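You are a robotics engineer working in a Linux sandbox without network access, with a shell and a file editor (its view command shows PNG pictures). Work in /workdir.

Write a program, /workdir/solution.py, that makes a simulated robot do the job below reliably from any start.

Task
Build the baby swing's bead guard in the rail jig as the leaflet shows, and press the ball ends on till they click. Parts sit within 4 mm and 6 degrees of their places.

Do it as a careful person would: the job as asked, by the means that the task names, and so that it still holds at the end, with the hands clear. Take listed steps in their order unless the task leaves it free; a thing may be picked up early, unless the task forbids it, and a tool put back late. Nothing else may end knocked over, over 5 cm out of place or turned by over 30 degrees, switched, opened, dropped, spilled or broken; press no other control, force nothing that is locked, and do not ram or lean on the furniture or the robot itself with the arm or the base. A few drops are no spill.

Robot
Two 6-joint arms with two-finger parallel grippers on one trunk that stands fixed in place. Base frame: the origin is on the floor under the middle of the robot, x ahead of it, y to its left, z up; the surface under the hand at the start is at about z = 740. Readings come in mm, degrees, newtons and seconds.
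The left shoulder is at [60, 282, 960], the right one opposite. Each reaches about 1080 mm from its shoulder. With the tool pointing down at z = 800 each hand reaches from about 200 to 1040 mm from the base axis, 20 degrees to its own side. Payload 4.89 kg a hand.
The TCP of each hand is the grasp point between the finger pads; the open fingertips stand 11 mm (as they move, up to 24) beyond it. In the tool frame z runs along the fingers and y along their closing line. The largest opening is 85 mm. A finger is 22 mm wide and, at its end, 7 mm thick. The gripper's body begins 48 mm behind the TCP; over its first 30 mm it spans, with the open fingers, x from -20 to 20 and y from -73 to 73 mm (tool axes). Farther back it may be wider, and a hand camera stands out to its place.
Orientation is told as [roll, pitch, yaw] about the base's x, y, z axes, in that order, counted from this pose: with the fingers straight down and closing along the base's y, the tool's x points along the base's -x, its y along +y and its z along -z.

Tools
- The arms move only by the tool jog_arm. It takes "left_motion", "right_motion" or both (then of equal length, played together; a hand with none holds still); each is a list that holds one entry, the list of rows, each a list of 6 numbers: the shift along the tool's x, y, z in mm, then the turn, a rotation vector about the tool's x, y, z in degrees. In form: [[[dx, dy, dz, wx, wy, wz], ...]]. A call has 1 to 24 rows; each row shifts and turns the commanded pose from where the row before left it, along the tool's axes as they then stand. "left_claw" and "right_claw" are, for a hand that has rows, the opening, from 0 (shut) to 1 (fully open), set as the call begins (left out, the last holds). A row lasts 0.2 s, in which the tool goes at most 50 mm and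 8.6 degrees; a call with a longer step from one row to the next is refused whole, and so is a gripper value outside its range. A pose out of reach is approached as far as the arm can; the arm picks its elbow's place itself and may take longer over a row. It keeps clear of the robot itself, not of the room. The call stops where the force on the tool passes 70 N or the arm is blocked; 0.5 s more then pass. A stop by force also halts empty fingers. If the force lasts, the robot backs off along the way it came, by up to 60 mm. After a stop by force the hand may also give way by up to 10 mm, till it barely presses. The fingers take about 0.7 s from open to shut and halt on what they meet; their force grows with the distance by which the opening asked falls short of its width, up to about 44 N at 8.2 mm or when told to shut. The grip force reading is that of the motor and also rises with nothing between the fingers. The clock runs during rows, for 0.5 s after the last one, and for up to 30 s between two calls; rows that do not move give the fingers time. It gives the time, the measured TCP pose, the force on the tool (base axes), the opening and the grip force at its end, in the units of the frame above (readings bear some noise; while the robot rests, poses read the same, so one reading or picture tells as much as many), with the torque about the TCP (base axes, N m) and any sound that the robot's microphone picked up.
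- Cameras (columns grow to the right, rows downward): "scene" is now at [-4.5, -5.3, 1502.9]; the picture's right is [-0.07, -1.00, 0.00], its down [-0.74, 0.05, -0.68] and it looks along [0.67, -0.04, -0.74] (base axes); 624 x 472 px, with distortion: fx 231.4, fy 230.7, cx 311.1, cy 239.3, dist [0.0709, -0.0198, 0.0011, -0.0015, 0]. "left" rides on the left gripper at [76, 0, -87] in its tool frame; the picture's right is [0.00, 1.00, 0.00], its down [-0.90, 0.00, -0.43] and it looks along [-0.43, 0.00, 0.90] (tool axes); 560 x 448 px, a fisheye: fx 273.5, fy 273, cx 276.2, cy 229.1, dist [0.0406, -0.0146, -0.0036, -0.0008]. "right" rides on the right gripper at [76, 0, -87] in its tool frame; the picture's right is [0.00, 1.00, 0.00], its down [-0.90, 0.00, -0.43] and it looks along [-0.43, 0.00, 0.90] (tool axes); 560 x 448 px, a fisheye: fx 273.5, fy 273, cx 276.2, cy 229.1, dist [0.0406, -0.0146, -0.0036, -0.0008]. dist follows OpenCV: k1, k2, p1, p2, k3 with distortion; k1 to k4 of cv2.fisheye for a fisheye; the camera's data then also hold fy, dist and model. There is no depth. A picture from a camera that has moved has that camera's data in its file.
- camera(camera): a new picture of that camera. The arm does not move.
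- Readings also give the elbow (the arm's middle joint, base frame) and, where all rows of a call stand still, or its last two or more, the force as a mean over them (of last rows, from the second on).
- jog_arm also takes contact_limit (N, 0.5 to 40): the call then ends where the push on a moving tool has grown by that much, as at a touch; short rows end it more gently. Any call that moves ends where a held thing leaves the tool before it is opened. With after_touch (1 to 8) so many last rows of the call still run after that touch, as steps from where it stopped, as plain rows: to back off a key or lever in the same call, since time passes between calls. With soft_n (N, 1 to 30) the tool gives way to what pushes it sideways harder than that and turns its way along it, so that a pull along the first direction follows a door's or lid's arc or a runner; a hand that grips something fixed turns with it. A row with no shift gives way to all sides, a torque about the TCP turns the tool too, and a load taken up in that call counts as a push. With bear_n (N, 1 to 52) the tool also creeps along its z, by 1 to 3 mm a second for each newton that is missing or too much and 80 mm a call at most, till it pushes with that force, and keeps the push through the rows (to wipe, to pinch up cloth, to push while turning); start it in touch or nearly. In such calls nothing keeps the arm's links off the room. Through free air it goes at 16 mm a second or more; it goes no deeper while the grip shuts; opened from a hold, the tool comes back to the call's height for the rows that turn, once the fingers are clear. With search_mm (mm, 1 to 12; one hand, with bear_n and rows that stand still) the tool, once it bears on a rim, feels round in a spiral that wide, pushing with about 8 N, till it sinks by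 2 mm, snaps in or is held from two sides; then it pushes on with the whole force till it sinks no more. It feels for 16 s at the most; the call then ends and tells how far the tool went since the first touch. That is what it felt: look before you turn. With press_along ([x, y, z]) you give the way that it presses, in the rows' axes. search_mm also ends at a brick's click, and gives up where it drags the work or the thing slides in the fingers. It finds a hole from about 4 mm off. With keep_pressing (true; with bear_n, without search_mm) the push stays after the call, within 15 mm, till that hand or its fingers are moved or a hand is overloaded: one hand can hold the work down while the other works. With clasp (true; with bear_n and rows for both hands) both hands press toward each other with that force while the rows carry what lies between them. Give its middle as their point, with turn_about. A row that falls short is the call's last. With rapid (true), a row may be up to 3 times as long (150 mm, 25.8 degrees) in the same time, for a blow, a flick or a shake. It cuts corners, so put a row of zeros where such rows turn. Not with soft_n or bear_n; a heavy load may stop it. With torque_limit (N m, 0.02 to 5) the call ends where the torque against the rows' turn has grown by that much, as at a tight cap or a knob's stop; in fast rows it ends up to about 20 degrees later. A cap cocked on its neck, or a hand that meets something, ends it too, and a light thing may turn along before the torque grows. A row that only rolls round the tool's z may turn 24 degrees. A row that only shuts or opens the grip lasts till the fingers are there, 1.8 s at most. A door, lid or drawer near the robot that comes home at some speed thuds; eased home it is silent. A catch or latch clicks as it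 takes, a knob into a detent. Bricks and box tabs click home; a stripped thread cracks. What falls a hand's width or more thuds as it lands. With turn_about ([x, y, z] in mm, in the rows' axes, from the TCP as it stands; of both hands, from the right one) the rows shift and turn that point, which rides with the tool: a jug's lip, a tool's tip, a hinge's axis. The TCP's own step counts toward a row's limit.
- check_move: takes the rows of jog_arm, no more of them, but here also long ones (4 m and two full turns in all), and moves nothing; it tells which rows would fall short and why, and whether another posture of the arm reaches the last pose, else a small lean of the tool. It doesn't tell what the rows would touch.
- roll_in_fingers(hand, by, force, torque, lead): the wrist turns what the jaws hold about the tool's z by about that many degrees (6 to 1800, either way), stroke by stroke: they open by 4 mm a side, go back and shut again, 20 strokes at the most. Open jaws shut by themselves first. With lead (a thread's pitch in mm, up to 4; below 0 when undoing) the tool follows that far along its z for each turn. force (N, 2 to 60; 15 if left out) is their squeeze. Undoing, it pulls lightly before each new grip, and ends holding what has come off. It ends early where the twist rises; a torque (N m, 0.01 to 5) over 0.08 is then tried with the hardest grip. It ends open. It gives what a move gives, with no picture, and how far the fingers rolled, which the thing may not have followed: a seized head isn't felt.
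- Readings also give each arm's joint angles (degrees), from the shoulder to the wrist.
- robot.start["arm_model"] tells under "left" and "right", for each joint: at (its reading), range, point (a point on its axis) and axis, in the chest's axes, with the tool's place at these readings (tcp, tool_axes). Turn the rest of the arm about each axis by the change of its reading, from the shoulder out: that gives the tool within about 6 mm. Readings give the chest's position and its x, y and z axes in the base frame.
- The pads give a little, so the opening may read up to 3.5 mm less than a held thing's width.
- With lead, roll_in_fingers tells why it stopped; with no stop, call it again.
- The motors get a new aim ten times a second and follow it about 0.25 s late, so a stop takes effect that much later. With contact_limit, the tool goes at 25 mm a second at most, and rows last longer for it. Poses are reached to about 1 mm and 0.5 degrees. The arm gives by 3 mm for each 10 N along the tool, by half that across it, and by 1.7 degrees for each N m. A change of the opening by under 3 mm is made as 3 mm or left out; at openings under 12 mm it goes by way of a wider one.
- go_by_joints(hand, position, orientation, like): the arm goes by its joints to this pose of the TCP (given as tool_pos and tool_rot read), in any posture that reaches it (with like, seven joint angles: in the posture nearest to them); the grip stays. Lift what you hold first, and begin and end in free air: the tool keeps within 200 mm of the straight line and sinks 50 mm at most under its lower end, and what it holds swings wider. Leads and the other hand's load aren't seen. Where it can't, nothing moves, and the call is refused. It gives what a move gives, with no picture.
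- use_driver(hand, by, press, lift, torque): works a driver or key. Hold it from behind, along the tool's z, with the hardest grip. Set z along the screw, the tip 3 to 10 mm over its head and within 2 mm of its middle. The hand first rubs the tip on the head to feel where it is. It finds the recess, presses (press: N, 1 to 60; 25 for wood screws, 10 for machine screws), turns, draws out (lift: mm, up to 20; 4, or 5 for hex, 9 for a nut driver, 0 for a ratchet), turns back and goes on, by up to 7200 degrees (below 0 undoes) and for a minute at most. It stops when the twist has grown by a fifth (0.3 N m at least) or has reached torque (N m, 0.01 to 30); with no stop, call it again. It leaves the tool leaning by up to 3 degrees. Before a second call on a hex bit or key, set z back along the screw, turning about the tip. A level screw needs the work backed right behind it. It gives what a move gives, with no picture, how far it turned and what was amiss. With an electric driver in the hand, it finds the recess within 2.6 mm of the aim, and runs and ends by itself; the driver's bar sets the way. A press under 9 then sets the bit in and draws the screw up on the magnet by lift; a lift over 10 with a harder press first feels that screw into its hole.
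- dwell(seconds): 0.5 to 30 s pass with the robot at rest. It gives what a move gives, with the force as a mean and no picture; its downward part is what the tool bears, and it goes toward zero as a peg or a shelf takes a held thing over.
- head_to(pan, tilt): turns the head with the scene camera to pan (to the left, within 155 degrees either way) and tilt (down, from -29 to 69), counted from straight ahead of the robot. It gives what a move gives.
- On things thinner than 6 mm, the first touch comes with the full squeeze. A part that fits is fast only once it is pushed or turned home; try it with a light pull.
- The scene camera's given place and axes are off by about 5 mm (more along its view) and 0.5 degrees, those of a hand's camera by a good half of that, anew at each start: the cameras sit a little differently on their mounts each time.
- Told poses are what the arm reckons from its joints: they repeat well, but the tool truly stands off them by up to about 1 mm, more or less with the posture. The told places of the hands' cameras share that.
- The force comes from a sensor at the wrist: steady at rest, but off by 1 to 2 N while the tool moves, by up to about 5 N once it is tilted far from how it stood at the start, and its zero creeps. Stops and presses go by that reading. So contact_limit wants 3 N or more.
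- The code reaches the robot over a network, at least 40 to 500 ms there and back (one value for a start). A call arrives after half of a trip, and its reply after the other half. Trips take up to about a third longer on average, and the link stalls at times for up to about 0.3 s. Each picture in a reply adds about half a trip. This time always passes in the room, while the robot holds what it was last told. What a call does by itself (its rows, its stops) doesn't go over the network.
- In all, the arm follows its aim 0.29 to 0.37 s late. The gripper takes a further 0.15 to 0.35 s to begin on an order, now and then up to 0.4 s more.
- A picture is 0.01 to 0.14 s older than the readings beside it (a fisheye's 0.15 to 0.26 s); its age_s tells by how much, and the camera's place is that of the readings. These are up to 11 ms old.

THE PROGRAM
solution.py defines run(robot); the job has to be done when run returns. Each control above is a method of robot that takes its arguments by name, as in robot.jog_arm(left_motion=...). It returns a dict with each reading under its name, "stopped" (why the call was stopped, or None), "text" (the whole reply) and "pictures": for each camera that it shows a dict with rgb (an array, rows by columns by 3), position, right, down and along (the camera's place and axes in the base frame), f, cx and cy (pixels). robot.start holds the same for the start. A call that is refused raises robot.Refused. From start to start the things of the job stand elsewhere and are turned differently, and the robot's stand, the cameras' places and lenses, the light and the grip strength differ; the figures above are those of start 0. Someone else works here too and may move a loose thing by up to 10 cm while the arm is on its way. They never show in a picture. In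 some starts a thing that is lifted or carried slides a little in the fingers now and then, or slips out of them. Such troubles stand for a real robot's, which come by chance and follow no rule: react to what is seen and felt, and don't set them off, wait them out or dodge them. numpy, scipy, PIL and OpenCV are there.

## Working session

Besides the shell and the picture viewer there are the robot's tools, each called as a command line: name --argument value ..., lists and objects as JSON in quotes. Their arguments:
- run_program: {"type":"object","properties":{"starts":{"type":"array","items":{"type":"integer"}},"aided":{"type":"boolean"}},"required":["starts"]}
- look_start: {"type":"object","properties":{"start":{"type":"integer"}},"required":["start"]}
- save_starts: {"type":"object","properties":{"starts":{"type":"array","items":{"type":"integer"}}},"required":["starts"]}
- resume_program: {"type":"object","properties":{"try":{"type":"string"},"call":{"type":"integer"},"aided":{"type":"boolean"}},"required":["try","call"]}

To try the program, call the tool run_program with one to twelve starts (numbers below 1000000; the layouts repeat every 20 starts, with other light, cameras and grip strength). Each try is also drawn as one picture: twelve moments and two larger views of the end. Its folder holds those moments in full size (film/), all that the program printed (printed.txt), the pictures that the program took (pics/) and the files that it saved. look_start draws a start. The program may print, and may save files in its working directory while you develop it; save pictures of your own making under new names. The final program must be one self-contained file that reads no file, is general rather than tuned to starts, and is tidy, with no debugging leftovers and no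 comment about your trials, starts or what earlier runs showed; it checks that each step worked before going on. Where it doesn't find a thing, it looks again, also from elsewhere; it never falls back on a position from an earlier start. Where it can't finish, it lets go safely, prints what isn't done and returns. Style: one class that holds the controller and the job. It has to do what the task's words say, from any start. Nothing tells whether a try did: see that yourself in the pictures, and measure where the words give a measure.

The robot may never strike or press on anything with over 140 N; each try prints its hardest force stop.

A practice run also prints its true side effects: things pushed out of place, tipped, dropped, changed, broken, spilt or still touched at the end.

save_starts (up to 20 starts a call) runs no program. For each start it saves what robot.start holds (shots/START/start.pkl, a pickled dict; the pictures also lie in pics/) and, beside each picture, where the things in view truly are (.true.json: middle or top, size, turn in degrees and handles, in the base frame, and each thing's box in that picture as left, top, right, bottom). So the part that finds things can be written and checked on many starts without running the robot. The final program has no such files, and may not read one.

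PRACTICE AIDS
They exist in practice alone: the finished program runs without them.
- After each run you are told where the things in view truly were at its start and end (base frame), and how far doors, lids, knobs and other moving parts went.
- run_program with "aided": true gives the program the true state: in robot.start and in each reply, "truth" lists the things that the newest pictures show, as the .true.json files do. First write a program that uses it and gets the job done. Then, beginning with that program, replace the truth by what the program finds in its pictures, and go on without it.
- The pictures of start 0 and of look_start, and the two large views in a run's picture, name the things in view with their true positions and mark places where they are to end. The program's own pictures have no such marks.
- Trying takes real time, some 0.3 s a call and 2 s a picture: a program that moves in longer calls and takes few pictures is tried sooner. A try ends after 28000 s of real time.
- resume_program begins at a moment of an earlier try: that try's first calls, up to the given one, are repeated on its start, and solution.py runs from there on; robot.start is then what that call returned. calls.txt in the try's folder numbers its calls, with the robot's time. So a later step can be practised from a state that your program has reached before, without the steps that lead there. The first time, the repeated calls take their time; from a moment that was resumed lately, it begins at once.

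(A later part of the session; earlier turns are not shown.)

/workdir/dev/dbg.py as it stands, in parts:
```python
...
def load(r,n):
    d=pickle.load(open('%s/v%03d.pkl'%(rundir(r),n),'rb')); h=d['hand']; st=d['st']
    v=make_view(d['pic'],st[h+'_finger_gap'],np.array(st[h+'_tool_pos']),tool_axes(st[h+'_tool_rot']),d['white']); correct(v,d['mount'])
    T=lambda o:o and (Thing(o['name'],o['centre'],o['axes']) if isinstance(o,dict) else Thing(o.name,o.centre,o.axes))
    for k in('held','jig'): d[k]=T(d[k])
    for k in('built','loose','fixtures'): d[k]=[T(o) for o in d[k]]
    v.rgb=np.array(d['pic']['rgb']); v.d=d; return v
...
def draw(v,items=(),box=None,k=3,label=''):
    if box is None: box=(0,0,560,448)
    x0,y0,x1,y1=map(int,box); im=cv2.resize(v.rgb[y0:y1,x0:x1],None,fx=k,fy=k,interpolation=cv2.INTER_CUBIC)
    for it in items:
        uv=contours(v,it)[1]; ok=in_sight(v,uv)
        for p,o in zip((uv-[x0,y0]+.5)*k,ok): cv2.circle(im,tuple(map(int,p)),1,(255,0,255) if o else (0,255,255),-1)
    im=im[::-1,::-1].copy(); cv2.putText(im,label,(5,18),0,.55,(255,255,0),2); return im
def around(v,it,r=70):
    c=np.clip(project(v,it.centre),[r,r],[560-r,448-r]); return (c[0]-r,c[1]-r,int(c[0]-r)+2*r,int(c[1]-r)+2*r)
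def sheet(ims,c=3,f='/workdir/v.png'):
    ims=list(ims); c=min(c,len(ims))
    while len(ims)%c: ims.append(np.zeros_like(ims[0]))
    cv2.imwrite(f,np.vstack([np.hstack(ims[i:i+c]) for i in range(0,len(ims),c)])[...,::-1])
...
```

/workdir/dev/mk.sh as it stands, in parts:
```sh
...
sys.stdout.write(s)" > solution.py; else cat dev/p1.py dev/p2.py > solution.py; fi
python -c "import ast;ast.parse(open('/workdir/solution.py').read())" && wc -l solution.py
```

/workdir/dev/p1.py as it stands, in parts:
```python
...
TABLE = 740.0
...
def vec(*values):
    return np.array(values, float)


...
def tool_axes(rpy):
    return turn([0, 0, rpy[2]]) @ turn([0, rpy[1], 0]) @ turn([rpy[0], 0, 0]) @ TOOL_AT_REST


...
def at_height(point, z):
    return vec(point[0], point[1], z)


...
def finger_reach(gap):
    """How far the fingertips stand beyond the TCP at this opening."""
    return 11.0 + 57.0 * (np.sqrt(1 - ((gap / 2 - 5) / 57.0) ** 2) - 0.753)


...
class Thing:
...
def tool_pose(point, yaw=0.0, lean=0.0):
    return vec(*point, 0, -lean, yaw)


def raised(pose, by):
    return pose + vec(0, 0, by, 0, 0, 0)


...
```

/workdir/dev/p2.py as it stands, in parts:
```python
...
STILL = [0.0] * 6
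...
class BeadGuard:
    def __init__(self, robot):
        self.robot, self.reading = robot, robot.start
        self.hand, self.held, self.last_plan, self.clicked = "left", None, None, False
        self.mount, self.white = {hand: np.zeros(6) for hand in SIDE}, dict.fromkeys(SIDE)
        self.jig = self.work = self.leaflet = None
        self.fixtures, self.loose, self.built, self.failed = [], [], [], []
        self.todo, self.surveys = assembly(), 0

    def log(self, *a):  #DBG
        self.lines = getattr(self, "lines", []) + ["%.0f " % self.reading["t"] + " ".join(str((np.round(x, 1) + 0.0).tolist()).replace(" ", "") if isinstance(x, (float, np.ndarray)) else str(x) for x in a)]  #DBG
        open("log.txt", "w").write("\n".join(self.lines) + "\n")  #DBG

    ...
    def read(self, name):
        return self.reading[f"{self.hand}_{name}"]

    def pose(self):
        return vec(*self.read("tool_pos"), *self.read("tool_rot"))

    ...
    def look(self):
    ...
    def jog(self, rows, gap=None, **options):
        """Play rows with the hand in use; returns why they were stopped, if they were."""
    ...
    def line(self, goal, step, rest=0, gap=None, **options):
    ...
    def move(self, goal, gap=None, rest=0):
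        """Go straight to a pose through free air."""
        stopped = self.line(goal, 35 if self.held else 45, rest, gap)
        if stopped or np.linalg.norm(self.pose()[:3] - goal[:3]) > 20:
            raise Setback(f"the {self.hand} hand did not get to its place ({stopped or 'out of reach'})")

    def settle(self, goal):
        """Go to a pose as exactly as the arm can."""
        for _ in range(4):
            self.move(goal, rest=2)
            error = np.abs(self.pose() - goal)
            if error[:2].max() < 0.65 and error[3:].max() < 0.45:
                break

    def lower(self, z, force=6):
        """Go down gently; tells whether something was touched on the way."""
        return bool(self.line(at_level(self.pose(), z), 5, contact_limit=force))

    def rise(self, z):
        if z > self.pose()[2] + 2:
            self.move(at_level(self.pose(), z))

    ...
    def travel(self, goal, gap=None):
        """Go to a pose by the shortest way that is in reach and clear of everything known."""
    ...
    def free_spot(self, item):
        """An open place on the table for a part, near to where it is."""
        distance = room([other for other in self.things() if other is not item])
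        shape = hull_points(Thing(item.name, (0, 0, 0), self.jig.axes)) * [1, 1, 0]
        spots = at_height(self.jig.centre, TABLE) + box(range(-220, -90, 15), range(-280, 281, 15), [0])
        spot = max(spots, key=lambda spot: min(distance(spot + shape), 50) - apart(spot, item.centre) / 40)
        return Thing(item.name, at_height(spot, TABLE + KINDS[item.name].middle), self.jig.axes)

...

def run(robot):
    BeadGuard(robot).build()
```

View /workdir/v.png

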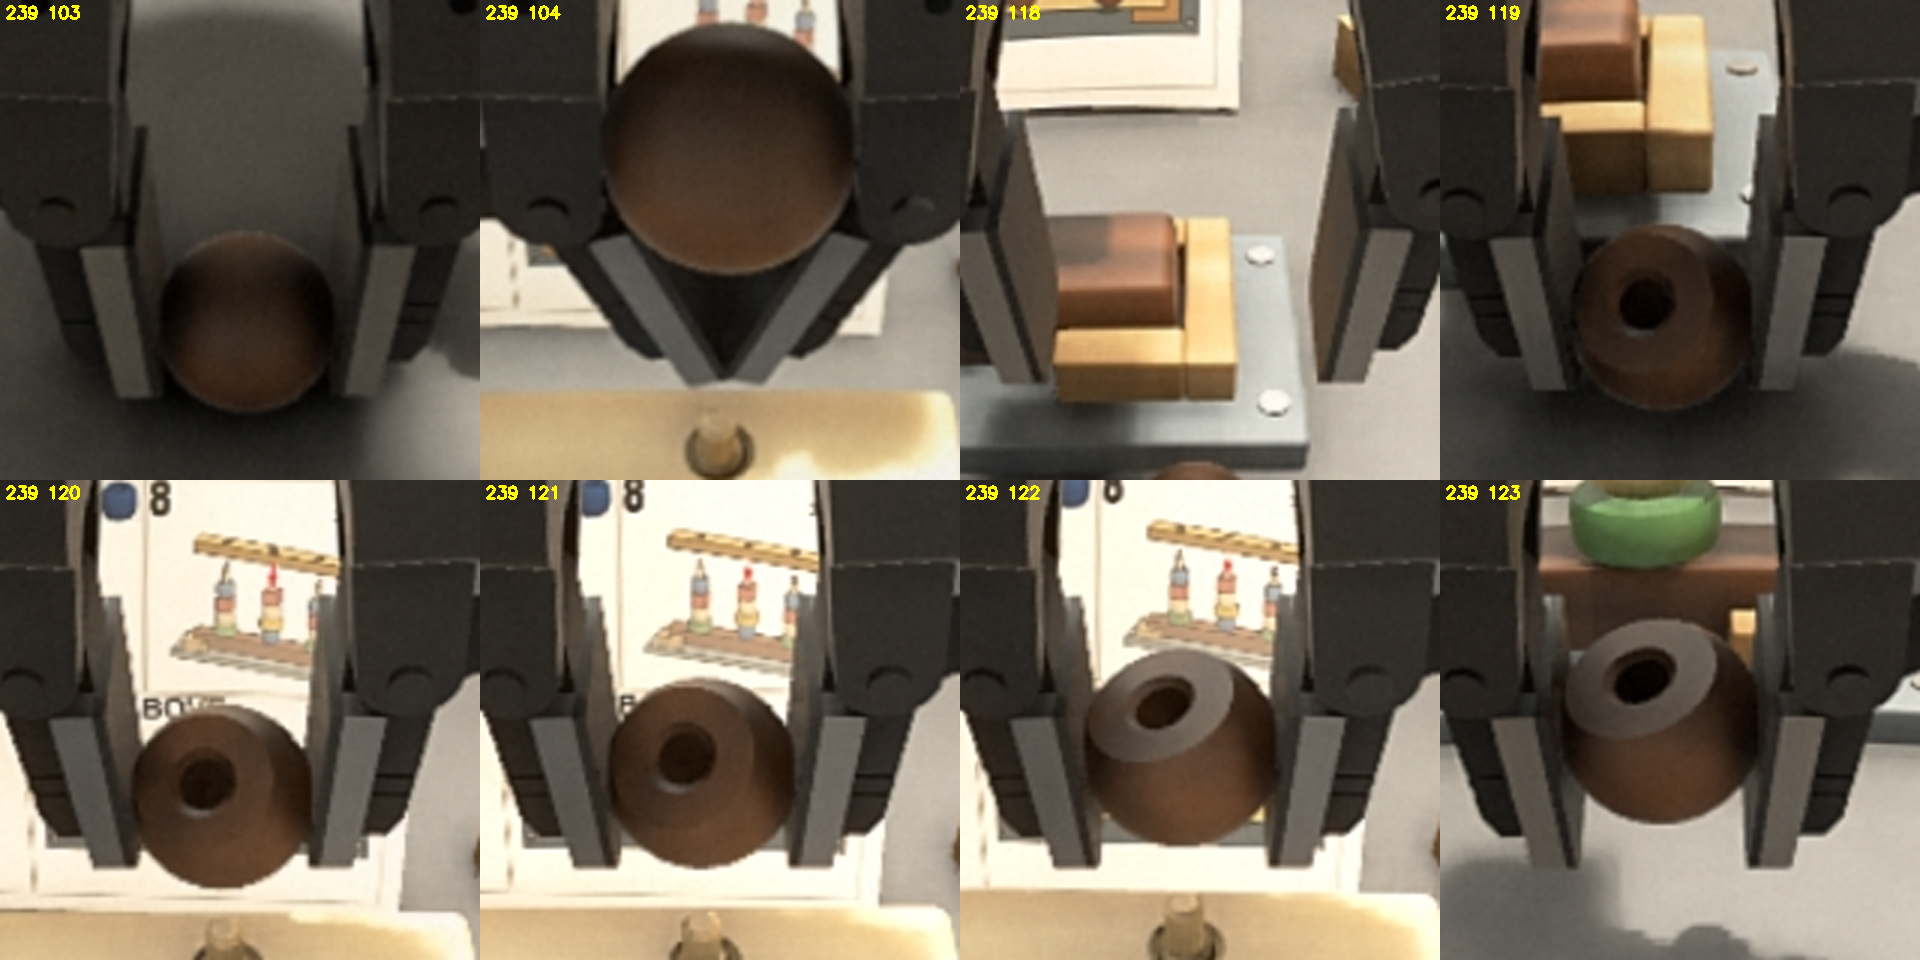

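```bash
cd /workdir && for s in 239 238 246; do echo == $s; awk '/view/{v=$3} /STEP \(.ball/{f=1;print} /hold \[/{if(f){print v, $0; f=0}} /thud/{print}' runs/022_start$s/log.txt | cut -c1-130 | tail -22; done
```

```text
== 239
612 STEP ('ball', 80) right cost 0 yaw 0/0 lean 0 shift 0 gap 42 [524.7,-333.0,750.5]
95 628   hold [0.8,0.0,16.8] d [0.2,0.0,0.0] [0.0,0.0,0.0] sup 0.91 seen 0.64 gap 27.6
646 STEP ('ball', 0) right cost 0 yaw 0/0 lean 0 shift 0 gap 42 [649.4,-414.4,750.5]
99 658   hold [-0.3,0.0,16.1] d [-0.3,0.0,0.0] [0.0,0.0,0.0] sup 0.80 seen 0.65 gap 27.6
675 STEP ('ball', -80) right cost 0 yaw 0/0 lean 0 shift 0 gap 42 [804.0,-455.1,750.5]
103 689   hold [-0.4,0.3,16.4] d [0.0,0.3,0.0] [0.0,0.0,0.0] sup 0.89 seen 0.65 gap 27.6
704   heard thud None [599.5,-149.8,924.7,-0.2,0.1,0.1] [-0.5, -0.3, 0.3] 42.4
744 STEP ('ball', -80) left cost 6 yaw 0/0 lean 12 shift 0 gap 42 [535.3,-202.0,750.5]
119 754   hold [1.2,0.0,19.2] d [0.0,0.0,0.0] [0.0,0.0,0.0] sup 0.43 seen 0.67 gap 27.2
977 STEP ('ball', -80) left cost 0 yaw 0/0 lean 0 shift 0 gap 42 [485.0,-155.0,750.5]
135 994   hold [-0.5,0.0,16.7] d [0.0,0.0,0.0] [0.0,0.0,0.0] sup 0.48 seen 0.64 gap 27.2
1048   heard thud None [600.3,-153.9,950.2,0.0,0.3,-0.1] [-1.0, -0.1, -0.2] 42.0
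1086 STEP ('ball', -80) right cost 12 yaw 150/0 lean -12 shift 0 gap 42 [703.3,-47.7,750.5]
151 1102   hold [-1.5,-0.2,18.0] d [-0.2,-0.2,0.0] [0.0,0.0,0.0] sup 0.57 seen 0.65 gap 27.6
1203   heard thud None [604.3,-149.8,918.2,-0.1,11.3,-0.1] [-0.1, -0.4, 0.3] 42.4
1243 STEP ('ball', -80) left cost 3 yaw -135/0 lean 0 shift 0 gap 42 [688.9,-125.6,750.5]
168 1256   hold [-1.2,0.0,17.6] d [-1.0,0.0,0.0] [0.0,0.0,0.0] sup 0.53 seen 0.69 gap 27.6
1445 STEP ('ball', -80) right cost 11 yaw 45/0 lean 0 shift 0 gap 42 [480.4,-155.2,750.5]
184 1458   hold [-0.9,0.1,16.8] d [-1.0,0.1,0.0] [0.0,0.0,0.0] sup 0.72 seen 0.65 gap 27.6
1602   heard thud None [600.5,-150.8,950.1,0.3,-0.5,0.0] [-0.8, 0.1, -0.1] 42.4
== 238
658 STEP ('ball', 80) right cost 0 yaw 0/0 lean 0 shift 0 gap 42 [670.5,-271.1,750.5]
110 670   hold [0.9,0.1,15.8] d [0.8,0.1,0.0] [0.0,0.0,0.0] sup 0.85 seen 0.64 gap 27.6
696 STEP ('ball', 0) right cost 0 yaw 0/0 lean 0 shift 0 gap 42 [534.0,-239.2,750.5]
115 707   hold [-0.3,0.1,17.0] d [-0.4,0.1,0.0] [0.0,0.0,0.0] sup 0.91 seen 0.65 gap 27.6
722   heard thud None [751.1,-70.3,924.1,-0.2,0.1,0.0] [-0.6, -0.2, -0.6] 41.6
759 STEP ('ball', 0) right cost 0 yaw 0/0 lean 0 shift 0 gap 42 [799.8,-384.8,750.5]
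131 774   hold [0.2,0.0,16.9] d [0.0,0.0,0.0] [0.0,0.0,0.0] sup 0.79 seen 0.65 gap 27.6
803 STEP ('ball', -80) right cost 165 yaw 0/0 lean 0 shift 0 gap 42 [807.7,-89.2,750.5]
855 STEP ('ball', -80) right cost 182 yaw 45/0 lean 12 shift 0 gap 42 [808.6,-88.4,750.5]
902 STEP ('ball', -80) left cost 193 yaw -45/-15 lean 12 shift 0 gap 42 [809.5,-83.6,750.5]
945 STEP ('ball', -80) right cost 216 yaw -90/0 lean -12 shift 0 gap 42 [809.7,-86.0,750.5]
== 246
600 STEP ('ball', 80) left cost 0 yaw 0/0 lean 0 shift 0 gap 42 [460.9,-140.8,750.5]
98 611   hold [-0.7,-0.1,16.7] d [0.0,-0.1,0.0] [0.0,0.0,0.0] sup 0.94 seen 0.62 gap 27.6
628 STEP ('ball', 0) right cost 1 yaw 0/0 lean 0 shift 0 gap 42 [877.7,-291.0,750.5]
102 643   hold [0.1,0.1,16.6] d [0.2,0.1,0.0] [0.0,0.0,0.0] sup 0.81 seen 0.66 gap 27.6
660 STEP ('ball', -80) right cost 0 yaw 0/0 lean 0 shift 0 gap 42 [765.2,-267.0,750.5]
106 671   hold [0.3,0.1,17.0] d [-0.1,0.1,0.0] [0.0,0.0,0.0] sup 0.80 seen 0.65 gap 27.3
753 STEP ('ball', -80) right cost 0 yaw 0/0 lean 0 shift 0 gap 42 [675.5,-368.6,750.5]
828 STEP ('ball', -80) right cost 0 yaw 0/0 lean 0 shift 0 gap 42 [826.0,-374.2,750.5]
873 STEP ('ball', -80) right cost 0 yaw 0/0 lean 0 shift 0 gap 42 [876.9,-370.1,750.5]
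```

```bash
cd /workdir && cat > dev/t11.py <<'E'
from dbg import *
ims=[]
for r,n in [('022_start239',135),('022_start239',151),('022_start239',168),('022_start239',184),('022_start238',115),('022_start238',116),('022_start246',106),('022_start246',107)]:
    v=load(r,n); ims.append(draw(v,[],(196,228,356,388),k=3,label='%s %d'%(r[-3:],n)))
sheet(ims,4)
E
cd dev && python t11.py; cd ..;  n=$(grep -n "STEP ('ball', -80" runs/022_start246/log.txt | head -1 | cut -d: -f1); tail -n +$n runs/022_start246/log.txt | cut -c1-150 | grep -v "travel\|  view" | head -70
```

```text
660 STEP ('ball', -80) right cost 0 yaw 0/0 lean 0 shift 0 gap 42 [765.2,-267.0,750.5]
665   measure ball [765.2,-266.5,750.5] d [0.1,0.4] 0.0 sup 0.90 seen 1.00 match 0.92
671   hold [0.3,0.1,17.0] d [-0.1,0.1,0.0] [0.0,0.0,0.0] sup 0.80 seen 0.65 gap 27.3
677   hold [0.3,0.1,17.0] d [0.0,0.0,0.0] [0.0,0.0,0.0] sup 0.42 seen 0.47 gap 21.7
677   sight [748.3,79.9,759.0] 89.9 sup 0.80 seen 0.42
680   heard None stopped in row 5 (right hand): the force on the tool changed by as much as was asked; the  [748.9,-0.2,924.8,0.0,0.2,0.3] [-0.7, 0.0,
680   lowered 0 [748.9,-0.2,924.8,0.0,0.2,0.3] lowest 916.5
682   pressed 22 [749.2,0.6,924.6,0.2,-0.3,0.4] [-1.1, -1.0, 21.8] False
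686   measure ball [748.4,-0.9,903.5] d [0.2,-0.8] 89.9 sup 0.15 seen 1.00 match 0.20
690   measure ball [748.6,-0.2,903.5] d [0.4,0.0] 89.9 sup 0.31 seen 1.00 match 0.28
692   measure ball [749.7,-0.2,903.5] d [1.6,0.0] 89.9 sup 0.28 seen 1.00 match 0.29
692 SETBACK the ball is not seen in its place
716   found stand [777.4,-169.3,754.0] 3.2 q 0.69
720   measure ball [748.0,-0.7,903.5] d [-0.2,-0.6] 89.9 sup 0.29 seen 1.00 match 0.26
722   measure ball [748.7,2.9,903.5] d [0.5,3.0] 89.9 sup 0.40 seen 1.00 match 0.35
722 SETBACK no ball is in sight and in reach
746   found stand [777.5,-168.8,754.0] 3.0 q 0.75
746   found ball [675.5,-368.6,750.5] 0.0 q 0.24
751   measure ball [747.7,-0.7,903.5] d [-0.5,-0.6] 89.9 sup 0.36 seen 1.00 match 0.26
753   measure ball [749.3,-0.2,903.5] d [1.1,-0.1] 89.9 sup 0.30 seen 1.00 match 0.30
753 STEP ('ball', -80) right cost 0 yaw 0/0 lean 0 shift 0 gap 42 [675.5,-368.6,750.5]
757   measure ball [670.9,-367.9,750.5] d [-4.6,0.7] 0.0 sup 0.38 seen 1.00 match 0.73
761   measure ball [677.3,-368.0,750.5] d [1.7,0.6] 0.0 sup 0.44 seen 1.00 match 0.69
764 SETBACK the ball is not where it was
790   found stand [777.5,-168.7,754.0] 3.1 q 0.75
795   measure ball [749.3,0.1,903.5] d [1.1,0.2] 89.9 sup 0.27 seen 1.00 match 0.28
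797   measure ball [748.5,2.8,903.5] d [0.4,3.0] 89.9 sup 0.37 seen 1.00 match 0.31
797 SETBACK no ball is in sight and in reach
822   found stand [777.8,-168.9,754.0] 3.0 q 0.66
822   found ball [826.0,-374.2,750.5] 0.0 q 0.18
826   measure ball [747.8,-0.4,903.5] d [-0.3,-0.3] 89.9 sup 0.38 seen 1.00 match 0.26
828   measure ball [749.0,0.6,903.5] d [0.9,0.8] 89.9 sup 0.32 seen 1.00 match 0.32
828 STEP ('ball', -80) right cost 0 yaw 0/0 lean 0 shift 0 gap 42 [826.0,-374.2,750.5]
833   measure ball [826.9,-368.1,750.5] d [0.9,6.1] 0.0 sup 0.34 seen 1.00 match 0.77
837   measure ball [823.0,-368.3,750.5] d [-3.0,6.0] 0.0 sup 0.30 seen 1.00 match 0.84
840 SETBACK the ball is not where it was
866   found stand [777.4,-169.2,754.0] 3.1 q 0.75
866   found ball [876.9,-370.1,750.5] 0.0 q 0.19
871   measure ball [748.7,-0.1,903.5] d [0.5,0.0] 89.9 sup 0.31 seen 1.00 match 0.28
873   measure ball [748.9,2.7,903.5] d [0.8,2.8] 89.9 sup 0.27 seen 1.00 match 0.34
873 STEP ('ball', -80) right cost 0 yaw 0/0 lean 0 shift 0 gap 42 [876.9,-370.1,750.5]
883   measure ball [872.3,-368.4,750.5] d [-4.6,1.7] 0.0 sup 0.28 seen 1.00 match 0.83
887   measure ball [871.5,-367.8,750.5] d [-5.4,2.3] 0.0 sup 0.38 seen 1.00 match 0.77
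890 SETBACK the ball is not where it was
```

View /workdir/v.png

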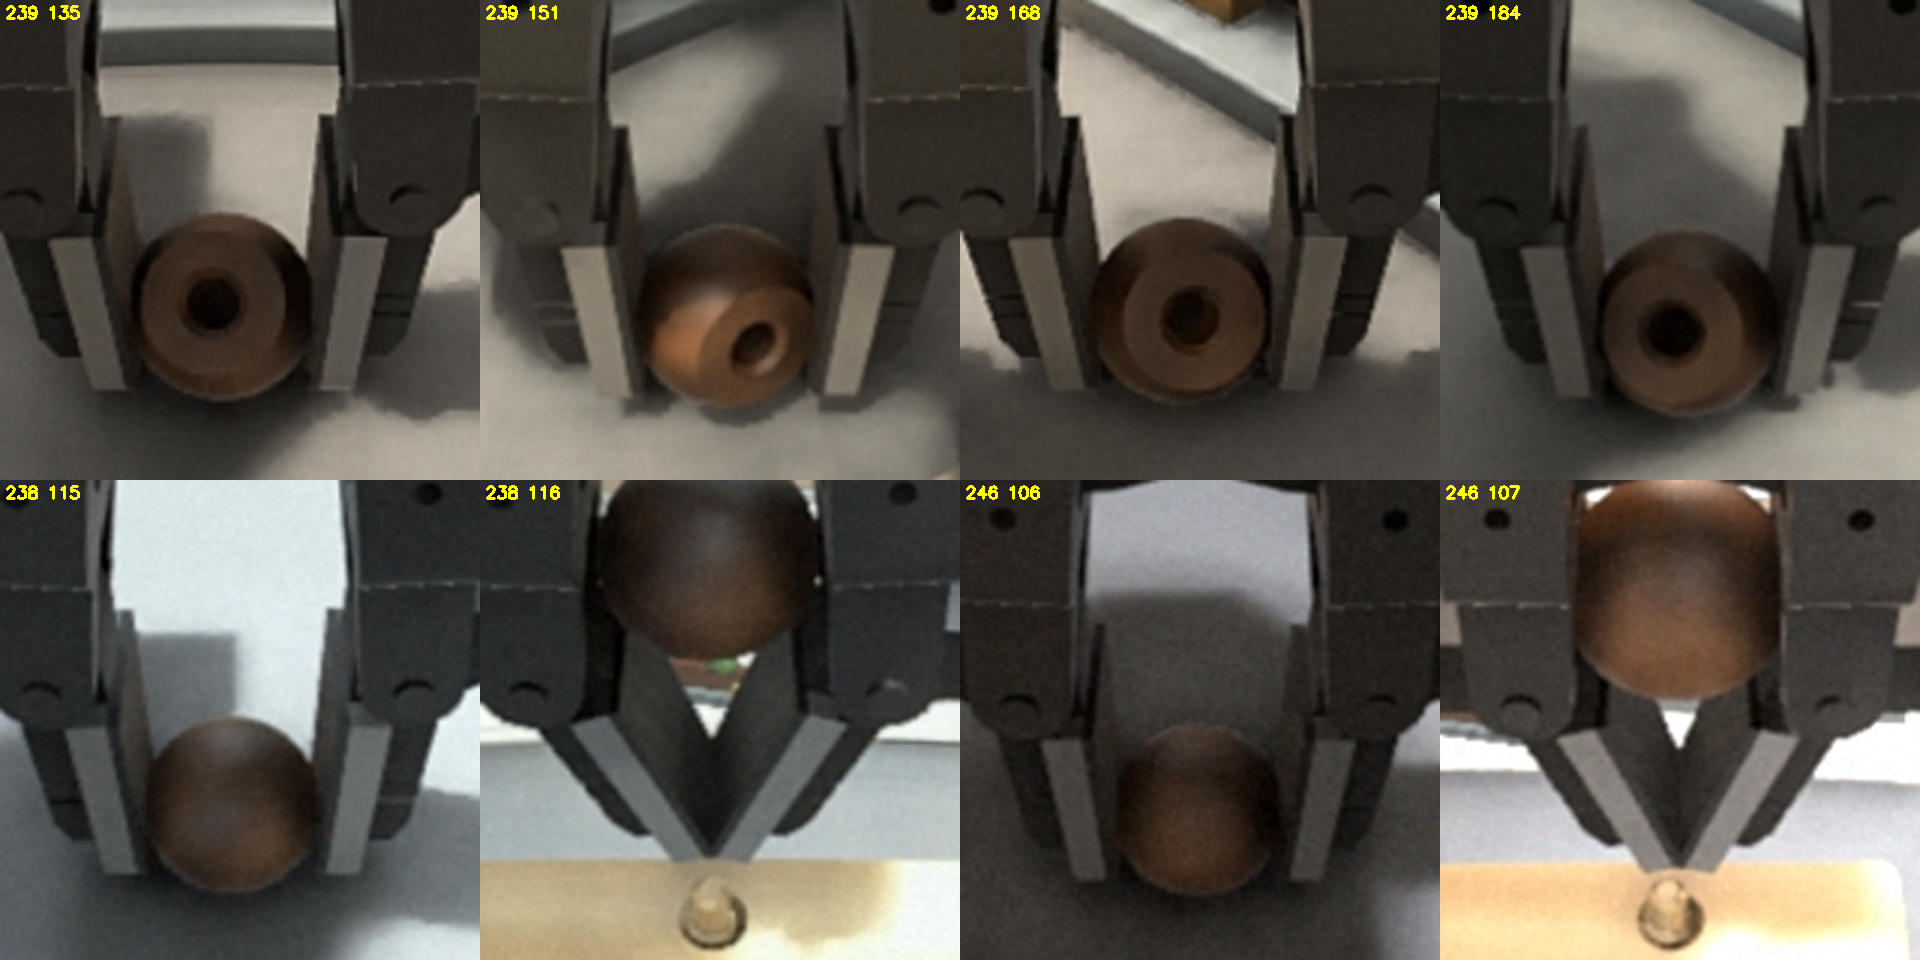

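```bash
cd /workdir && cat > dev/t12.py <<'E'
import re,glob,ast,sys
import numpy as np
for f in sorted(glob.glob('/workdir/runs/0[12][0-9]_start*/log.txt')):
    if not any(k in f for k in sys.argv[1:]): continue
    name=None; g0=None
    for l in open(f):
        m=re.search(r"(STEP \('|MOVE )([a-z ]+)",l)
        if m: name=m.group(2); g0=None; first=True
        m=re.search(r"hold (\[.*?\]) d (\[.*?\]) (\[.*?\]) sup (\S+) seen (\S+) gap (\S+)",l)
        if m:
            d=np.array(ast.literal_eval(m.group(2))); r=np.array(ast.literal_eval(m.group(3))); s=float(m.group(4)); g=float(m.group(6))
            if g0 is None: g0=g; 
            if (not first or name=='spindle') and (np.abs(d).max()>2.2 or np.abs(r).max()>2.5 or s<0.4 or abs(g-g0)>0.5): print(f.split('/')[3],name,l.strip()[:110],'g0',g0)
            first=False
E
python dev/t12.py 019 020 022 | grep -v "start239 ball" | head -70
cat > dev/t11.py <<'E'
from dbg import *
ims=[]
for r,n,p in [('022_start239',118,(537.3,-203.8)),('022_start239',134,(485,-155)),('022_start239',150,(702.4,-48)),('022_start239',167,(687.1,-125.5)),('022_start239',183,(482.4,-154.7))]:
    v=load(r,n); it=Thing('ball',(*p,752)); ims.append(draw(v,[],around(v,it,40),k=5,label='%s %d'%(r[-3:],n)))
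sheet(ims,5)
E
cd dev && python t11.py
```

```text
019_start10 spindle 200   hold [-0.8,0.2,45.2] d [-1.1,0.2,-2.5] [-0.2,0.9,0.0] sup 0.86 seen 0.74 gap 10.0 g0 10.0
019_start10 ball 643   hold [-0.2,0.2,15.1] d [-0.5,0.1,-2.5] [0.0,-0.1,0.0] sup 0.91 seen 0.65 gap 27.2 g0 27.6
019_start12 spindle 300   hold [3.1,0.5,49.8] d [3.3,1.2,1.5] [-1.9,3.7,0.0] sup 0.63 seen 0.58 gap 9.8 g0 10.5
019_start12 spindle 346   hold [5.0,0.0,49.2] d [1.9,-0.5,-0.6] [0.3,2.1,0.0] sup 0.72 seen 0.59 gap 9.8 g0 10.5
019_start12 spindle 485   hold [-7.1,-0.4,49.1] d [-6.0,0.4,0.3] [-1.0,-7.9,0.0] sup 0.89 seen 0.47 gap 9.8 g0 10.1
019_start13 green disc 294   hold [0.0,-0.2,19.0] d [-0.3,-0.2,0.8] [0.1,2.9,0.0] sup 0.99 seen 0.67 gap 38.7 g0 38.7
019_start13 yellow disc 342   hold [-0.1,0.2,19.0] d [-0.9,0.1,0.6] [-0.1,2.6,0.0] sup 0.97 seen 0.66 gap 38.5 g0 38.5
019_start18 red cube 501   hold [1.0,-0.2,21.5] d [1.4,0.0,-2.5] [0.0,1.8,0.0] sup 0.82 seen 0.49 gap 26.0 g0 26.0
019_start19 green disc 262   hold [-0.3,-0.1,18.9] d [-0.8,-0.1,0.2] [0.1,2.8,0.0] sup 0.96 seen 0.74 gap 38.8 g0 38.8
019_start19 ball 725   hold [-2.3,-0.7,19.3] d [-1.4,-0.5,2.4] [0.1,-0.4,0.0] sup 0.66 seen 0.68 gap 27.6 g0 27.6
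019_start21 plain barrel 329   hold [-0.3,-0.1,14.1] d [-0.1,0.0,0.0] [0.0,0.5,0.0] sup 0.78 seen 0.61 gap 28.9 g0 27.9
019_start9 blue barrel 521   hold [-1.4,0.4,18.9] d [-1.9,0.4,2.7] [-0.1,-0.3,0.0] sup 0.83 seen 0.62 gap 28.8 g0 28.8
019_start9 red cube 553   hold [7.5,0.2,27.5] d [-1.2,0.3,1.6] [-0.1,-3.2,0.2] sup 0.70 seen 0.73 gap 25.9 g0 25.9
019_start9 blue barrel 585   hold [-0.8,0.3,18.6] d [-1.4,0.4,2.5] [-0.1,-0.5,0.0] sup 0.79 seen 0.60 gap 28.8 g0 28.8
020_start212 green disc 368   hold [0.0,-0.1,18.4] d [0.1,-0.2,0.4] [0.1,2.6,0.0] sup 0.96 seen 0.68 gap 38.8 g0 38.8
020_start220 pale rail 679   hold [17.9,0.3,21.2] d [-2.3,0.3,0.7] [0.0,0.4,0.1] sup 0.84 seen 0.68 gap 30.0 g0 30.0
020_start221 blue barrel 260   hold [-0.6,0.5,16.8] d [-1.7,0.4,2.3] [0.0,-2.6,0.0] sup 0.91 seen 0.61 gap 28.4 g0 28.4
020_start221 green disc 290   hold [-0.3,0.1,19.2] d [-1.0,0.0,1.1] [0.0,2.8,0.0] sup 0.97 seen 0.69 gap 38.4 g0 38.4
020_start221 yellow disc 348   hold [-0.6,0.2,19.7] d [-0.1,0.2,1.5] [-0.1,3.0,0.0] sup 0.94 seen 0.68 gap 38.8 g0 38.8
020_start221 ball 626   hold [-0.9,0.1,19.5] d [-1.7,0.2,2.3] [0.0,-0.5,0.0] sup 1.00 seen 0.64 gap 27.2 g0 27.2
020_start222 plain barrel 403   hold [2.4,-0.1,13.3] d [1.9,0.0,-1.4] [0.0,3.0,0.0] sup 0.66 seen 0.64 gap 28.4 g0 28.4
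020_start223 red cube 570   hold [1.9,0.4,18.7] d [1.7,0.2,-4.0] [-0.1,2.9,0.0] sup 0.71 seen 0.55 gap 25.9 g0 25.9
020_start224 green disc 246   hold [-0.6,-0.2,19.3] d [-0.8,-0.2,0.9] [0.0,2.6,0.0] sup 0.95 seen 0.69 gap 38.3 g0 38.3
020_start224 green disc 300   hold [0.0,0.3,18.4] d [0.1,0.0,0.4] [0.0,2.3,0.0] sup 0.95 seen 0.71 gap 38.3 g0 38.9
020_start224 yellow disc 353   hold [-0.6,-0.6,19.1] d [-1.0,-0.5,1.0] [0.2,2.7,0.0] sup 1.00 seen 0.70 gap 38.3 g0 38.3
020_start224 red cube 406   hold [0.9,0.1,20.9] d [0.2,0.1,-3.3] [-0.1,1.2,0.0] sup 0.87 seen 0.52 gap 25.9 g0 25.9
020_start225 green disc 273   hold [-0.6,0.5,19.6] d [-0.6,0.5,1.0] [-0.2,2.8,0.0] sup 0.90 seen 0.76 gap 38.5 g0 38.5
020_start226 green disc 316   hold [-1.1,-0.7,17.9] d [-1.0,-0.2,0.0] [0.1,3.2,0.0] sup 0.97 seen 0.68 gap 38.8 g0 38.8
020_start226 red cube 522   hold [4.6,-0.6,29.7] d [-1.4,-0.5,3.3] [0.2,-0.9,-0.2] sup 0.62 seen 0.72 gap 26.0 g0 26.0
020_start229 red cube 614   hold [7.8,0.1,25.8] d [-0.4,0.2,0.7] [-0.1,-3.3,0.0] sup 0.76 seen 0.78 gap 26.1 g0 26.1
020_start230 plain barrel 415   hold [2.1,0.3,11.8] d [2.4,0.3,-2.7] [0.0,2.8,0.0] sup 0.58 seen 0.64 gap 28.4 g0 28.4
022_start233 green disc 238   hold [-0.3,-0.2,18.7] d [-0.8,-0.2,0.4] [0.1,3.1,0.0] sup 0.93 seen 0.68 gap 38.4 g0 38.4
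022_start235 green disc 232   hold [-0.2,0.1,19.9] d [-0.9,0.1,2.4] [0.0,3.1,0.0] sup 0.99 seen 0.71 gap 38.5 g0 38.1
022_start235 pale rail 559   hold [39.8,0.7,23.0] d [-0.2,0.2,2.6] [0.0,-1.7,-0.1] sup 0.90 seen 0.58 gap 29.9 g0 29.9
022_start237 green disc 297   hold [-0.1,-0.5,18.8] d [-0.7,0.1,0.3] [-0.1,2.6,0.0] sup 0.97 seen 0.68 gap 38.7 g0 38.7
022_start237 plain barrel 425   hold [1.1,-0.2,16.4] d [0.0,0.0,0.0] [0.0,0.0,0.0] sup 0.22 seen 0.65 gap 28.4 g0 28.4
022_start237 red cube 450   hold [0.2,-0.3,23.7] d [0.0,0.0,0.0] [0.0,0.0,0.0] sup 0.38 seen 0.50 gap 26.0 g0 26.0
022_start237 blue barrel 482   hold [0.5,-0.5,14.9] d [0.0,0.0,0.0] [0.0,0.0,0.0] sup 0.30 seen 0.63 gap 28.8 g0 28.8
022_start238 green disc 353   hold [-0.2,0.2,19.0] d [-0.8,0.0,1.1] [0.0,2.6,0.0] sup 0.97 seen 0.69 gap 38.4 g0 38.8
022_start238 red cube 532   hold [-0.3,0.3,19.2] d [-0.5,0.2,-4.4] [-0.1,1.3,0.0] sup 0.98 seen 0.48 gap 26.0 g0 26.0
022_start238 ball 713   hold [-0.3,0.1,17.0] d [0.0,0.0,0.0] [0.0,0.0,0.0] sup 0.27 seen 0.59 gap 25.6 g0 27.6
022_start239 green disc 307   hold [-0.1,0.3,18.7] d [-0.4,0.0,0.6] [0.0,2.7,0.0] sup 0.97 seen 0.68 gap 38.4 g0 38.4
022_start240 blue barrel 652   hold [-2.9,0.5,18.1] d [-3.5,0.1,3.3] [0.0,-6.5,0.0] sup 0.61 seen 0.63 gap 28.5 g0 28.9
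022_start242 ball 914   hold [1.0,0.2,15.4] d [2.5,0.1,-1.5] [0.0,0.3,0.0] sup 0.96 seen 0.64 gap 26.9 g0 26.9
022_start242 ball 1054   hold [1.1,-0.1,15.0] d [1.9,-0.1,-2.5] [0.0,-0.1,0.0] sup 0.90 seen 0.63 gap 26.9 g0 26.9
022_start246 green disc 314   hold [-0.3,-0.3,19.7] d [-0.5,-0.3,1.0] [0.1,2.9,0.0] sup 0.99 seen 0.75 gap 38.5 g0 38.8
022_start246 blue barrel 549   hold [0.3,0.0,19.1] d [-2.7,-0.1,2.6] [0.0,1.1,0.0] sup 0.88 seen 0.66 gap 28.7 g0 28.7
022_start246 ball 677   hold [0.3,0.1,17.0] d [0.0,0.0,0.0] [0.0,0.0,0.0] sup 0.42 seen 0.47 gap 21.7 g0 27.3
022_start249 green disc 250   hold [0.2,0.1,18.6] d [-0.2,-0.2,0.1] [0.0,2.6,0.0] sup 0.97 seen 0.68 gap 38.9 g0 38.9
022_start249 green disc 308   hold [0.2,0.7,19.1] d [-0.5,0.2,0.9] [-0.1,2.6,0.0] sup 0.99 seen 0.72 gap 38.5 g0 38.5
022_start249 yellow disc 370   hold [0.6,0.3,18.1] d [-0.4,0.3,-0.1] [-0.2,3.1,0.0] sup 1.00 seen 0.68 gap 38.9 g0 38.9
022_start249 red cube 496   hold [1.2,0.0,20.6] d [1.2,0.0,-2.7] [0.1,1.9,-0.1] sup 0.82 seen 0.42 gap 25.9 g0 25.9
```

View /workdir/v.png

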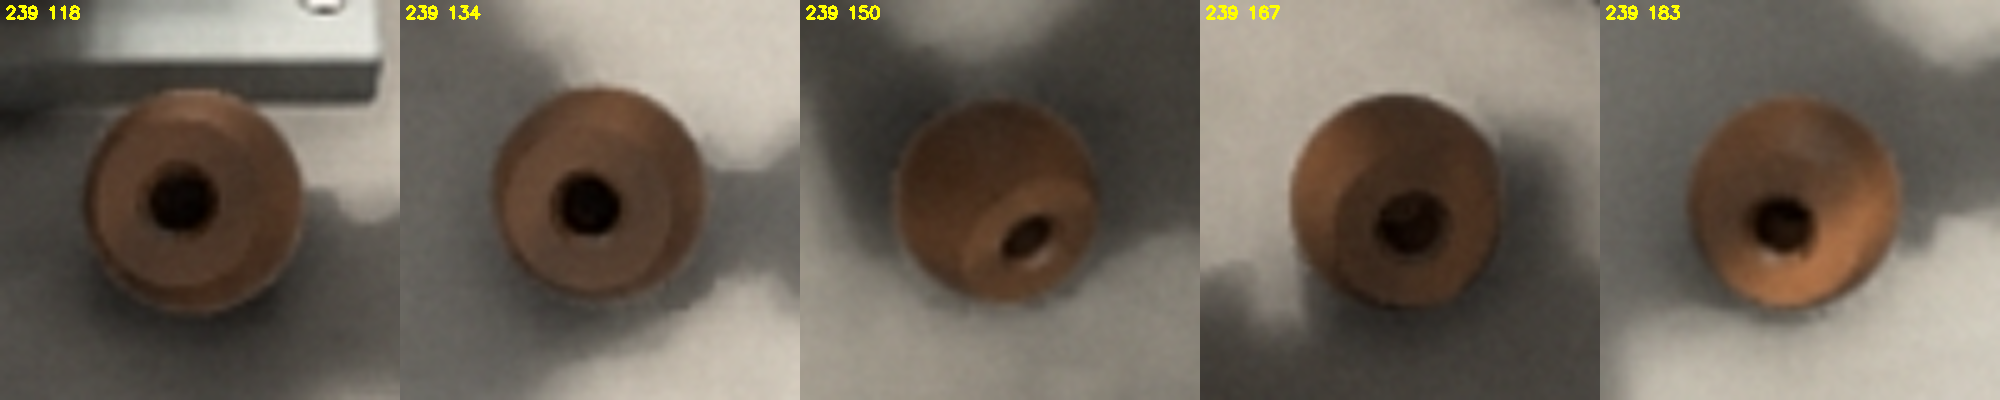

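```bash
cd /workdir && ls dev; ls runs/024_start246 | head -20; sed -n 430,450p runs/022_start246/calls.txt | cut -c1-200; grep -n "view 107" -B3 -A2 runs/022_start246/log.txt | cut -c1-150; cat runs/022_start246/printed.txt | tail -20
```

```text
ballfit.py
base.py
cam.py
clear.py
data.py
dbg.py
det.pkl
det.py
exp_common.py
fit1.py
leaf.py
meas1.py
meas2.py
mk.sh
p1.py
p2.py
sheet.py
showdet.py
sol_019.py
sol_020.py
sol_022.py
stats.pkl
stats.py
t0.py
t1.py
t10.py
t11.py
t12.py
t2.py
t3.py
t4.py
t5.py
t6.py
t7.py
t8.py
t9.py
truth.py
vis.py
weak.py
calls.txt
film
film.png
printed.txt
solution.py
430 661.1 s jog_arm
431 663.5 s jog_arm
432 665.3 s jog_arm
433 665.4 s camera
434 666.8 s jog_arm
435 669.0 s jog_arm
436 671.2 s jog_arm
437 671.3 s camera
438 672.5 s jog_arm
439 674.1 s jog_arm
440 676.9 s jog_arm
441 677.0 s camera
442 678.5 s jog_arm
443 680.3 s jog_arm
444 682.2 s jog_arm
445 683.6 s jog_arm
446 685.2 s jog_arm
447 686.5 s jog_arm
448 686.6 s camera
449 688.5 s jog_arm
450 690.1 s jog_arm
379-671   view 106
380-671   hold [0.3,0.1,17.0] d [-0.1,0.1,0.0] [0.0,0.0,0.0] sup 0.80 seen 0.65 gap 27.3
381-672   travel 3 z 949.6 cost 0.0 [748.5,-1.1,949.6,0.0,0.2,0.0]
382:677   view 107
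383-677   hold [0.3,0.1,17.0] d [0.0,0.0,0.0] [0.0,0.0,0.0] sup 0.42 seen 0.47 gap 21.7
384-677   sight [748.3,79.9,759.0] 89.9 sup 0.80 seen 0.42
Setback: the ball is not seen in its place.
Setback: no ball is in sight and in reach.
Setback: the ball is not where it was.
Setback: no ball is in sight and in reach.
Setback: the ball is not where it was.
Setback: the ball is not where it was.
Not fitted: ball
```

```bash
cd /workdir && cat > dev/probe.py <<'E'
# usage: python dev/probe.py RUN VIEW_LEFT VIEW_RIGHT STATEVIEW probefile   -> solution.py for resume_program
import sys,pickle,base64,glob
run,sv,pf=sys.argv[1:4]
sv=int(sv)
D=[pickle.load(open(f,'rb')) for f in sorted(glob.glob('/workdir/runs/%s/v*.pkl'%run))[:sv]]
d=D[-1]
last={h:[x for x in D if x['hand']==h][-1] for h in('left','right') if any(x['hand']==h for x in D)}
if 'mounts' in d: mounts,whites=d['mounts'],d['whites']
else: mounts={h:last[h]['mount'] for h in last}; whites={h:last[h]['white'] for h in last}
state=dict(hand=d['hand'],mount=mounts,white=whites,**{k:d[k] for k in('held','jig','built','loose','fixtures')})
src=open('/workdir/dev/p1.py').read()+open('/workdir/dev/p2.py').read()
src=src[:src.index('def run(robot)')]
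src+='''
import pickle,base64
STATE=pickle.loads(base64.b64decode(%r))
def restore(robot):
    b=BeadGuard(robot); s=STATE
    def T(o):
        if not o: return o
        t=Thing(o['name'],o['centre'],o['axes']); vars(t).update(o); return t
    b.hand=s['hand']; b.mount.update(s['mount']); b.white.update(s['white'])
    b.held=T(s['held']); b.work=b.jig=T(s['jig'])
    for k in('built','loose','fixtures'): setattr(b,k,[T(o) for o in s[k]])
    b.leaflet=b.fixtures[2]; b.todo=b.todo[len(b.built):]
    return b
'''%base64.b64encode(pickle.dumps(state))
src+=open(pf).read()
open('/workdir/solution.py','w').write(src)
E
cat > dev/e1.py <<'E'
def run(robot):
    b=restore(robot)
    print('gap',b.read('finger_gap'),b.read('finger_force'),b.pose())
    b.look()
    b.held=None
    spot=b.free_spot(Thing('ball',(600,-100,750)))
    print(spot.centre)
    b.travel(tool_pose(at_height(spot.centre,800)))
    b.look()
    b.lower(755,4)
    print('touch',b.pose(),b.read('ft_force'))
    b.move(raised(b.pose(),3),rest=2)
    b.look()
    for g in (12,18,22,25,28,31,34):
        b.jog([STILL]*5,g)
        print(g,b.read('finger_gap'),b.read('finger_force'),b.read('ft_force'),b.reading.get('heard'))
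        b.look()
    b.rise(830)
    b.look()
E
python dev/probe.py 022_start246 107 dev/e1.py
```

```text
(no output)
```

resume_program --try "022_start246" --call 441

```text
start 246: the program ran to its end; ended at 700 s after 23 calls; force stops 0; side effects: none; picture: runs/025_start246/film.png
truly, at the start (base frame, mm): dark bottom rail middle [669.0, 58.0, 753.0], turned -91.0 degrees; green disc bead middle [665.0, -270.0, 748.0], turned 153.0 degrees; blue barrel bead middle [1014.0, -267.0, 753.0], turned 63.0 degrees; green disc bead middle [819.0, 357.0, 748.0], turned -43.0 degrees; plain barrel bead middle [600.0, 161.0, 753.0], turned 109.0 degrees; yellow disc bead middle [506.0, 346.0, 748.0], turned -23.0 degrees; plain barrel bead middle [903.0, 404.0, 753.0], turned 30.0 degrees; red cube bead middle [965.0, 372.0, 753.0], turned -169.0 degrees; plain barrel bead middle [805.0, 185.0, 753.0], turned 14.0 degrees; red cube bead middle [598.0, 330.0, 753.0], turned -64.0 degrees; blue barrel bead middle [591.0, -120.0, 753.0], turned -148.0 degrees; red cube bead middle [615.0, 231.0, 753.0], turned 51.0 degrees; blue barrel bead middle [617.0, -43.0, 753.0], turned 168.0 degrees; pale top rail middle [865.0, 87.0, 750.0], turned -88.0 degrees; guard spindle middle [733.0, -172.0, 821.0], turned -87.0 degrees; guard spindle middle [778.0, -169.0, 821.0], turned -87.0 degrees
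truly, at the end (base frame, mm): dark bottom rail middle [749.0, 81.0, 765.0], turned -90.0 degrees; green disc bead middle [749.0, 1.0, 786.0], turned 115.0 degrees; blue barrel bead middle [749.0, 1.0, 859.0], turned 62.0 degrees; green disc bead middle [749.0, 161.0, 786.0], turned -71.0 degrees; plain barrel bead middle [749.0, 160.0, 807.0], turned 105.0 degrees; yellow disc bead middle [749.0, 80.0, 812.0], turned -53.0 degrees; plain barrel bead middle [749.0, 80.0, 833.0], turned 5.0 degrees; red cube bead middle [749.0, 80.0, 859.0], turned 180.0 degrees; plain barrel bead middle [749.0, 1.0, 807.0], turned -22.0 degrees; red cube bead middle [749.0, 160.0, 833.0], turned -90.0 degrees; blue barrel bead middle [749.0, 160.0, 859.0], turned -148.0 degrees; red cube bead middle [749.0, 1.0, 833.0], turned 89.0 degrees; blue barrel bead middle [749.0, 80.0, 791.0], turned 138.0 degrees; pale top rail middle [749.0, 80.0, 882.0], turned 90.0 degrees; guard spindle middle [749.0, 160.0, 830.0], turned -73.0 degrees; guard spindle middle [749.0, 0.0, 830.0], turned -85.0 degrees
gap 27.3 41.7 [ 7.482e+02 -1.600e+00  9.487e+02  0.000e+00  2.000e-01 -2.000e-01]
[605.79504163 -94.91248616 750.5       ]
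touch [ 6.058e+02 -9.460e+01  7.672e+02 -1.000e-01  0.000e+00  0.000e+00] [-0.6, -0.6, 1.2]
12 27.3 41.7 [-0.4, -0.5, -0.8] None
18 27.3 41.6 [-0.5, -0.8, -0.8] None
22 27.3 22.0 [-0.5, -0.7, -0.9] None
25 27.3 10.5 [-0.6, -0.8, -0.6] None
28 27.6 0.1 [-0.5, -1.0, -0.6] None
31 30.8 0.0 [-0.4, -1.0, -0.8] None
34 33.6 0.1 [-0.7, -0.7, -0.8] None
```

```bash
cd /workdir && grep -n "view 134" -B4 -A6 runs/022_start239/log.txt | cut -c1-150; awk '$2>975 && $2<995' runs/022_start239/calls.txt; cat > dev/e2.py <<'E'
def run(robot):
    b=restore(robot)
    ball=[i for i in b.loose if i.name=='ball'][0]
    b.loose.remove(ball)
    c=ball.centre.copy(); c[2]=754
    print(c,b.pose())
    b.look()
    lean=30
    z=tool_axes([0,-lean,0])[:,2]
    tips=at_height(c+vec(-26,0,0),TABLE+2+11*np.sin(np.radians(lean)))
    pose=tool_pose(tips-z*finger_reach(8),0,lean)
    b.move(raised(pose,50),8,rest=2)
    b.settle(raised(pose,15))
    print('touch',b.lower(pose[2]),b.pose())
    b.look()
    for i in range(4):
        pose[0]+=18
        b.line(pose,3,2)
        print(b.pose(),b.read('ft_force'))
        b.look()
    pose[0]-=10
    b.move(pose)
    b.rise(830)
    b.move(tool_pose(c+vec(60,0,76)),42,rest=2)
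    b.look()
E
python dev/probe.py 022_start239 134 dev/e2.py
```

```text
497-977   measure ball [599.6,-149.0,903.5] d [1.5,1.2] 89.0 sup 0.23 seen 1.00 match 0.18
498-977 STEP ('ball', -80) left cost 0 yaw 0/0 lean 0 shift 0 gap 42 [485.0,-155.0,750.5]
499-977   travel 3 z 1010.5 cost 0.0 [500.0,-480.0,1050.0,0.0,0.0,0.0]
500-981   travel 4 z 827.2 cost 0.0 [485.0,-155.0,827.2,0.0,0.0,0.0]
501:988   view 134
502-988   measure ball [485.5,-155.8,750.5] d [0.5,-0.8] 0.0 sup 1.00 seen 1.00 match 0.99
503-994   view 135
504-994   hold [-0.5,0.0,16.7] d [0.0,0.0,0.0] [0.0,0.0,0.0] sup 0.48 seen 0.64 gap 27.2
505-996   travel 3 z 949.3 cost 0.0 [597.7,-150.2,949.3,0.1,0.2,0.0]
506-999   view 136
507-999   hold [0.0,0.0,14.6] d [0.5,0.0,-2.1] [0.0,0.0,0.0] sup 0.94 seen 0.64 gap 27.2
541 975.1 s camera
542 976.9 s jog_arm
543 977.1 s camera
544 979.5 s jog_arm
545 980.9 s jog_arm
546 982.8 s jog_arm
547 985.2 s jog_arm
548 988.1 s jog_arm
549 988.3 s camera
550 989.9 s jog_arm
551 992.1 s jog_arm
552 994.0 s jog_arm
553 994.3 s camera
```

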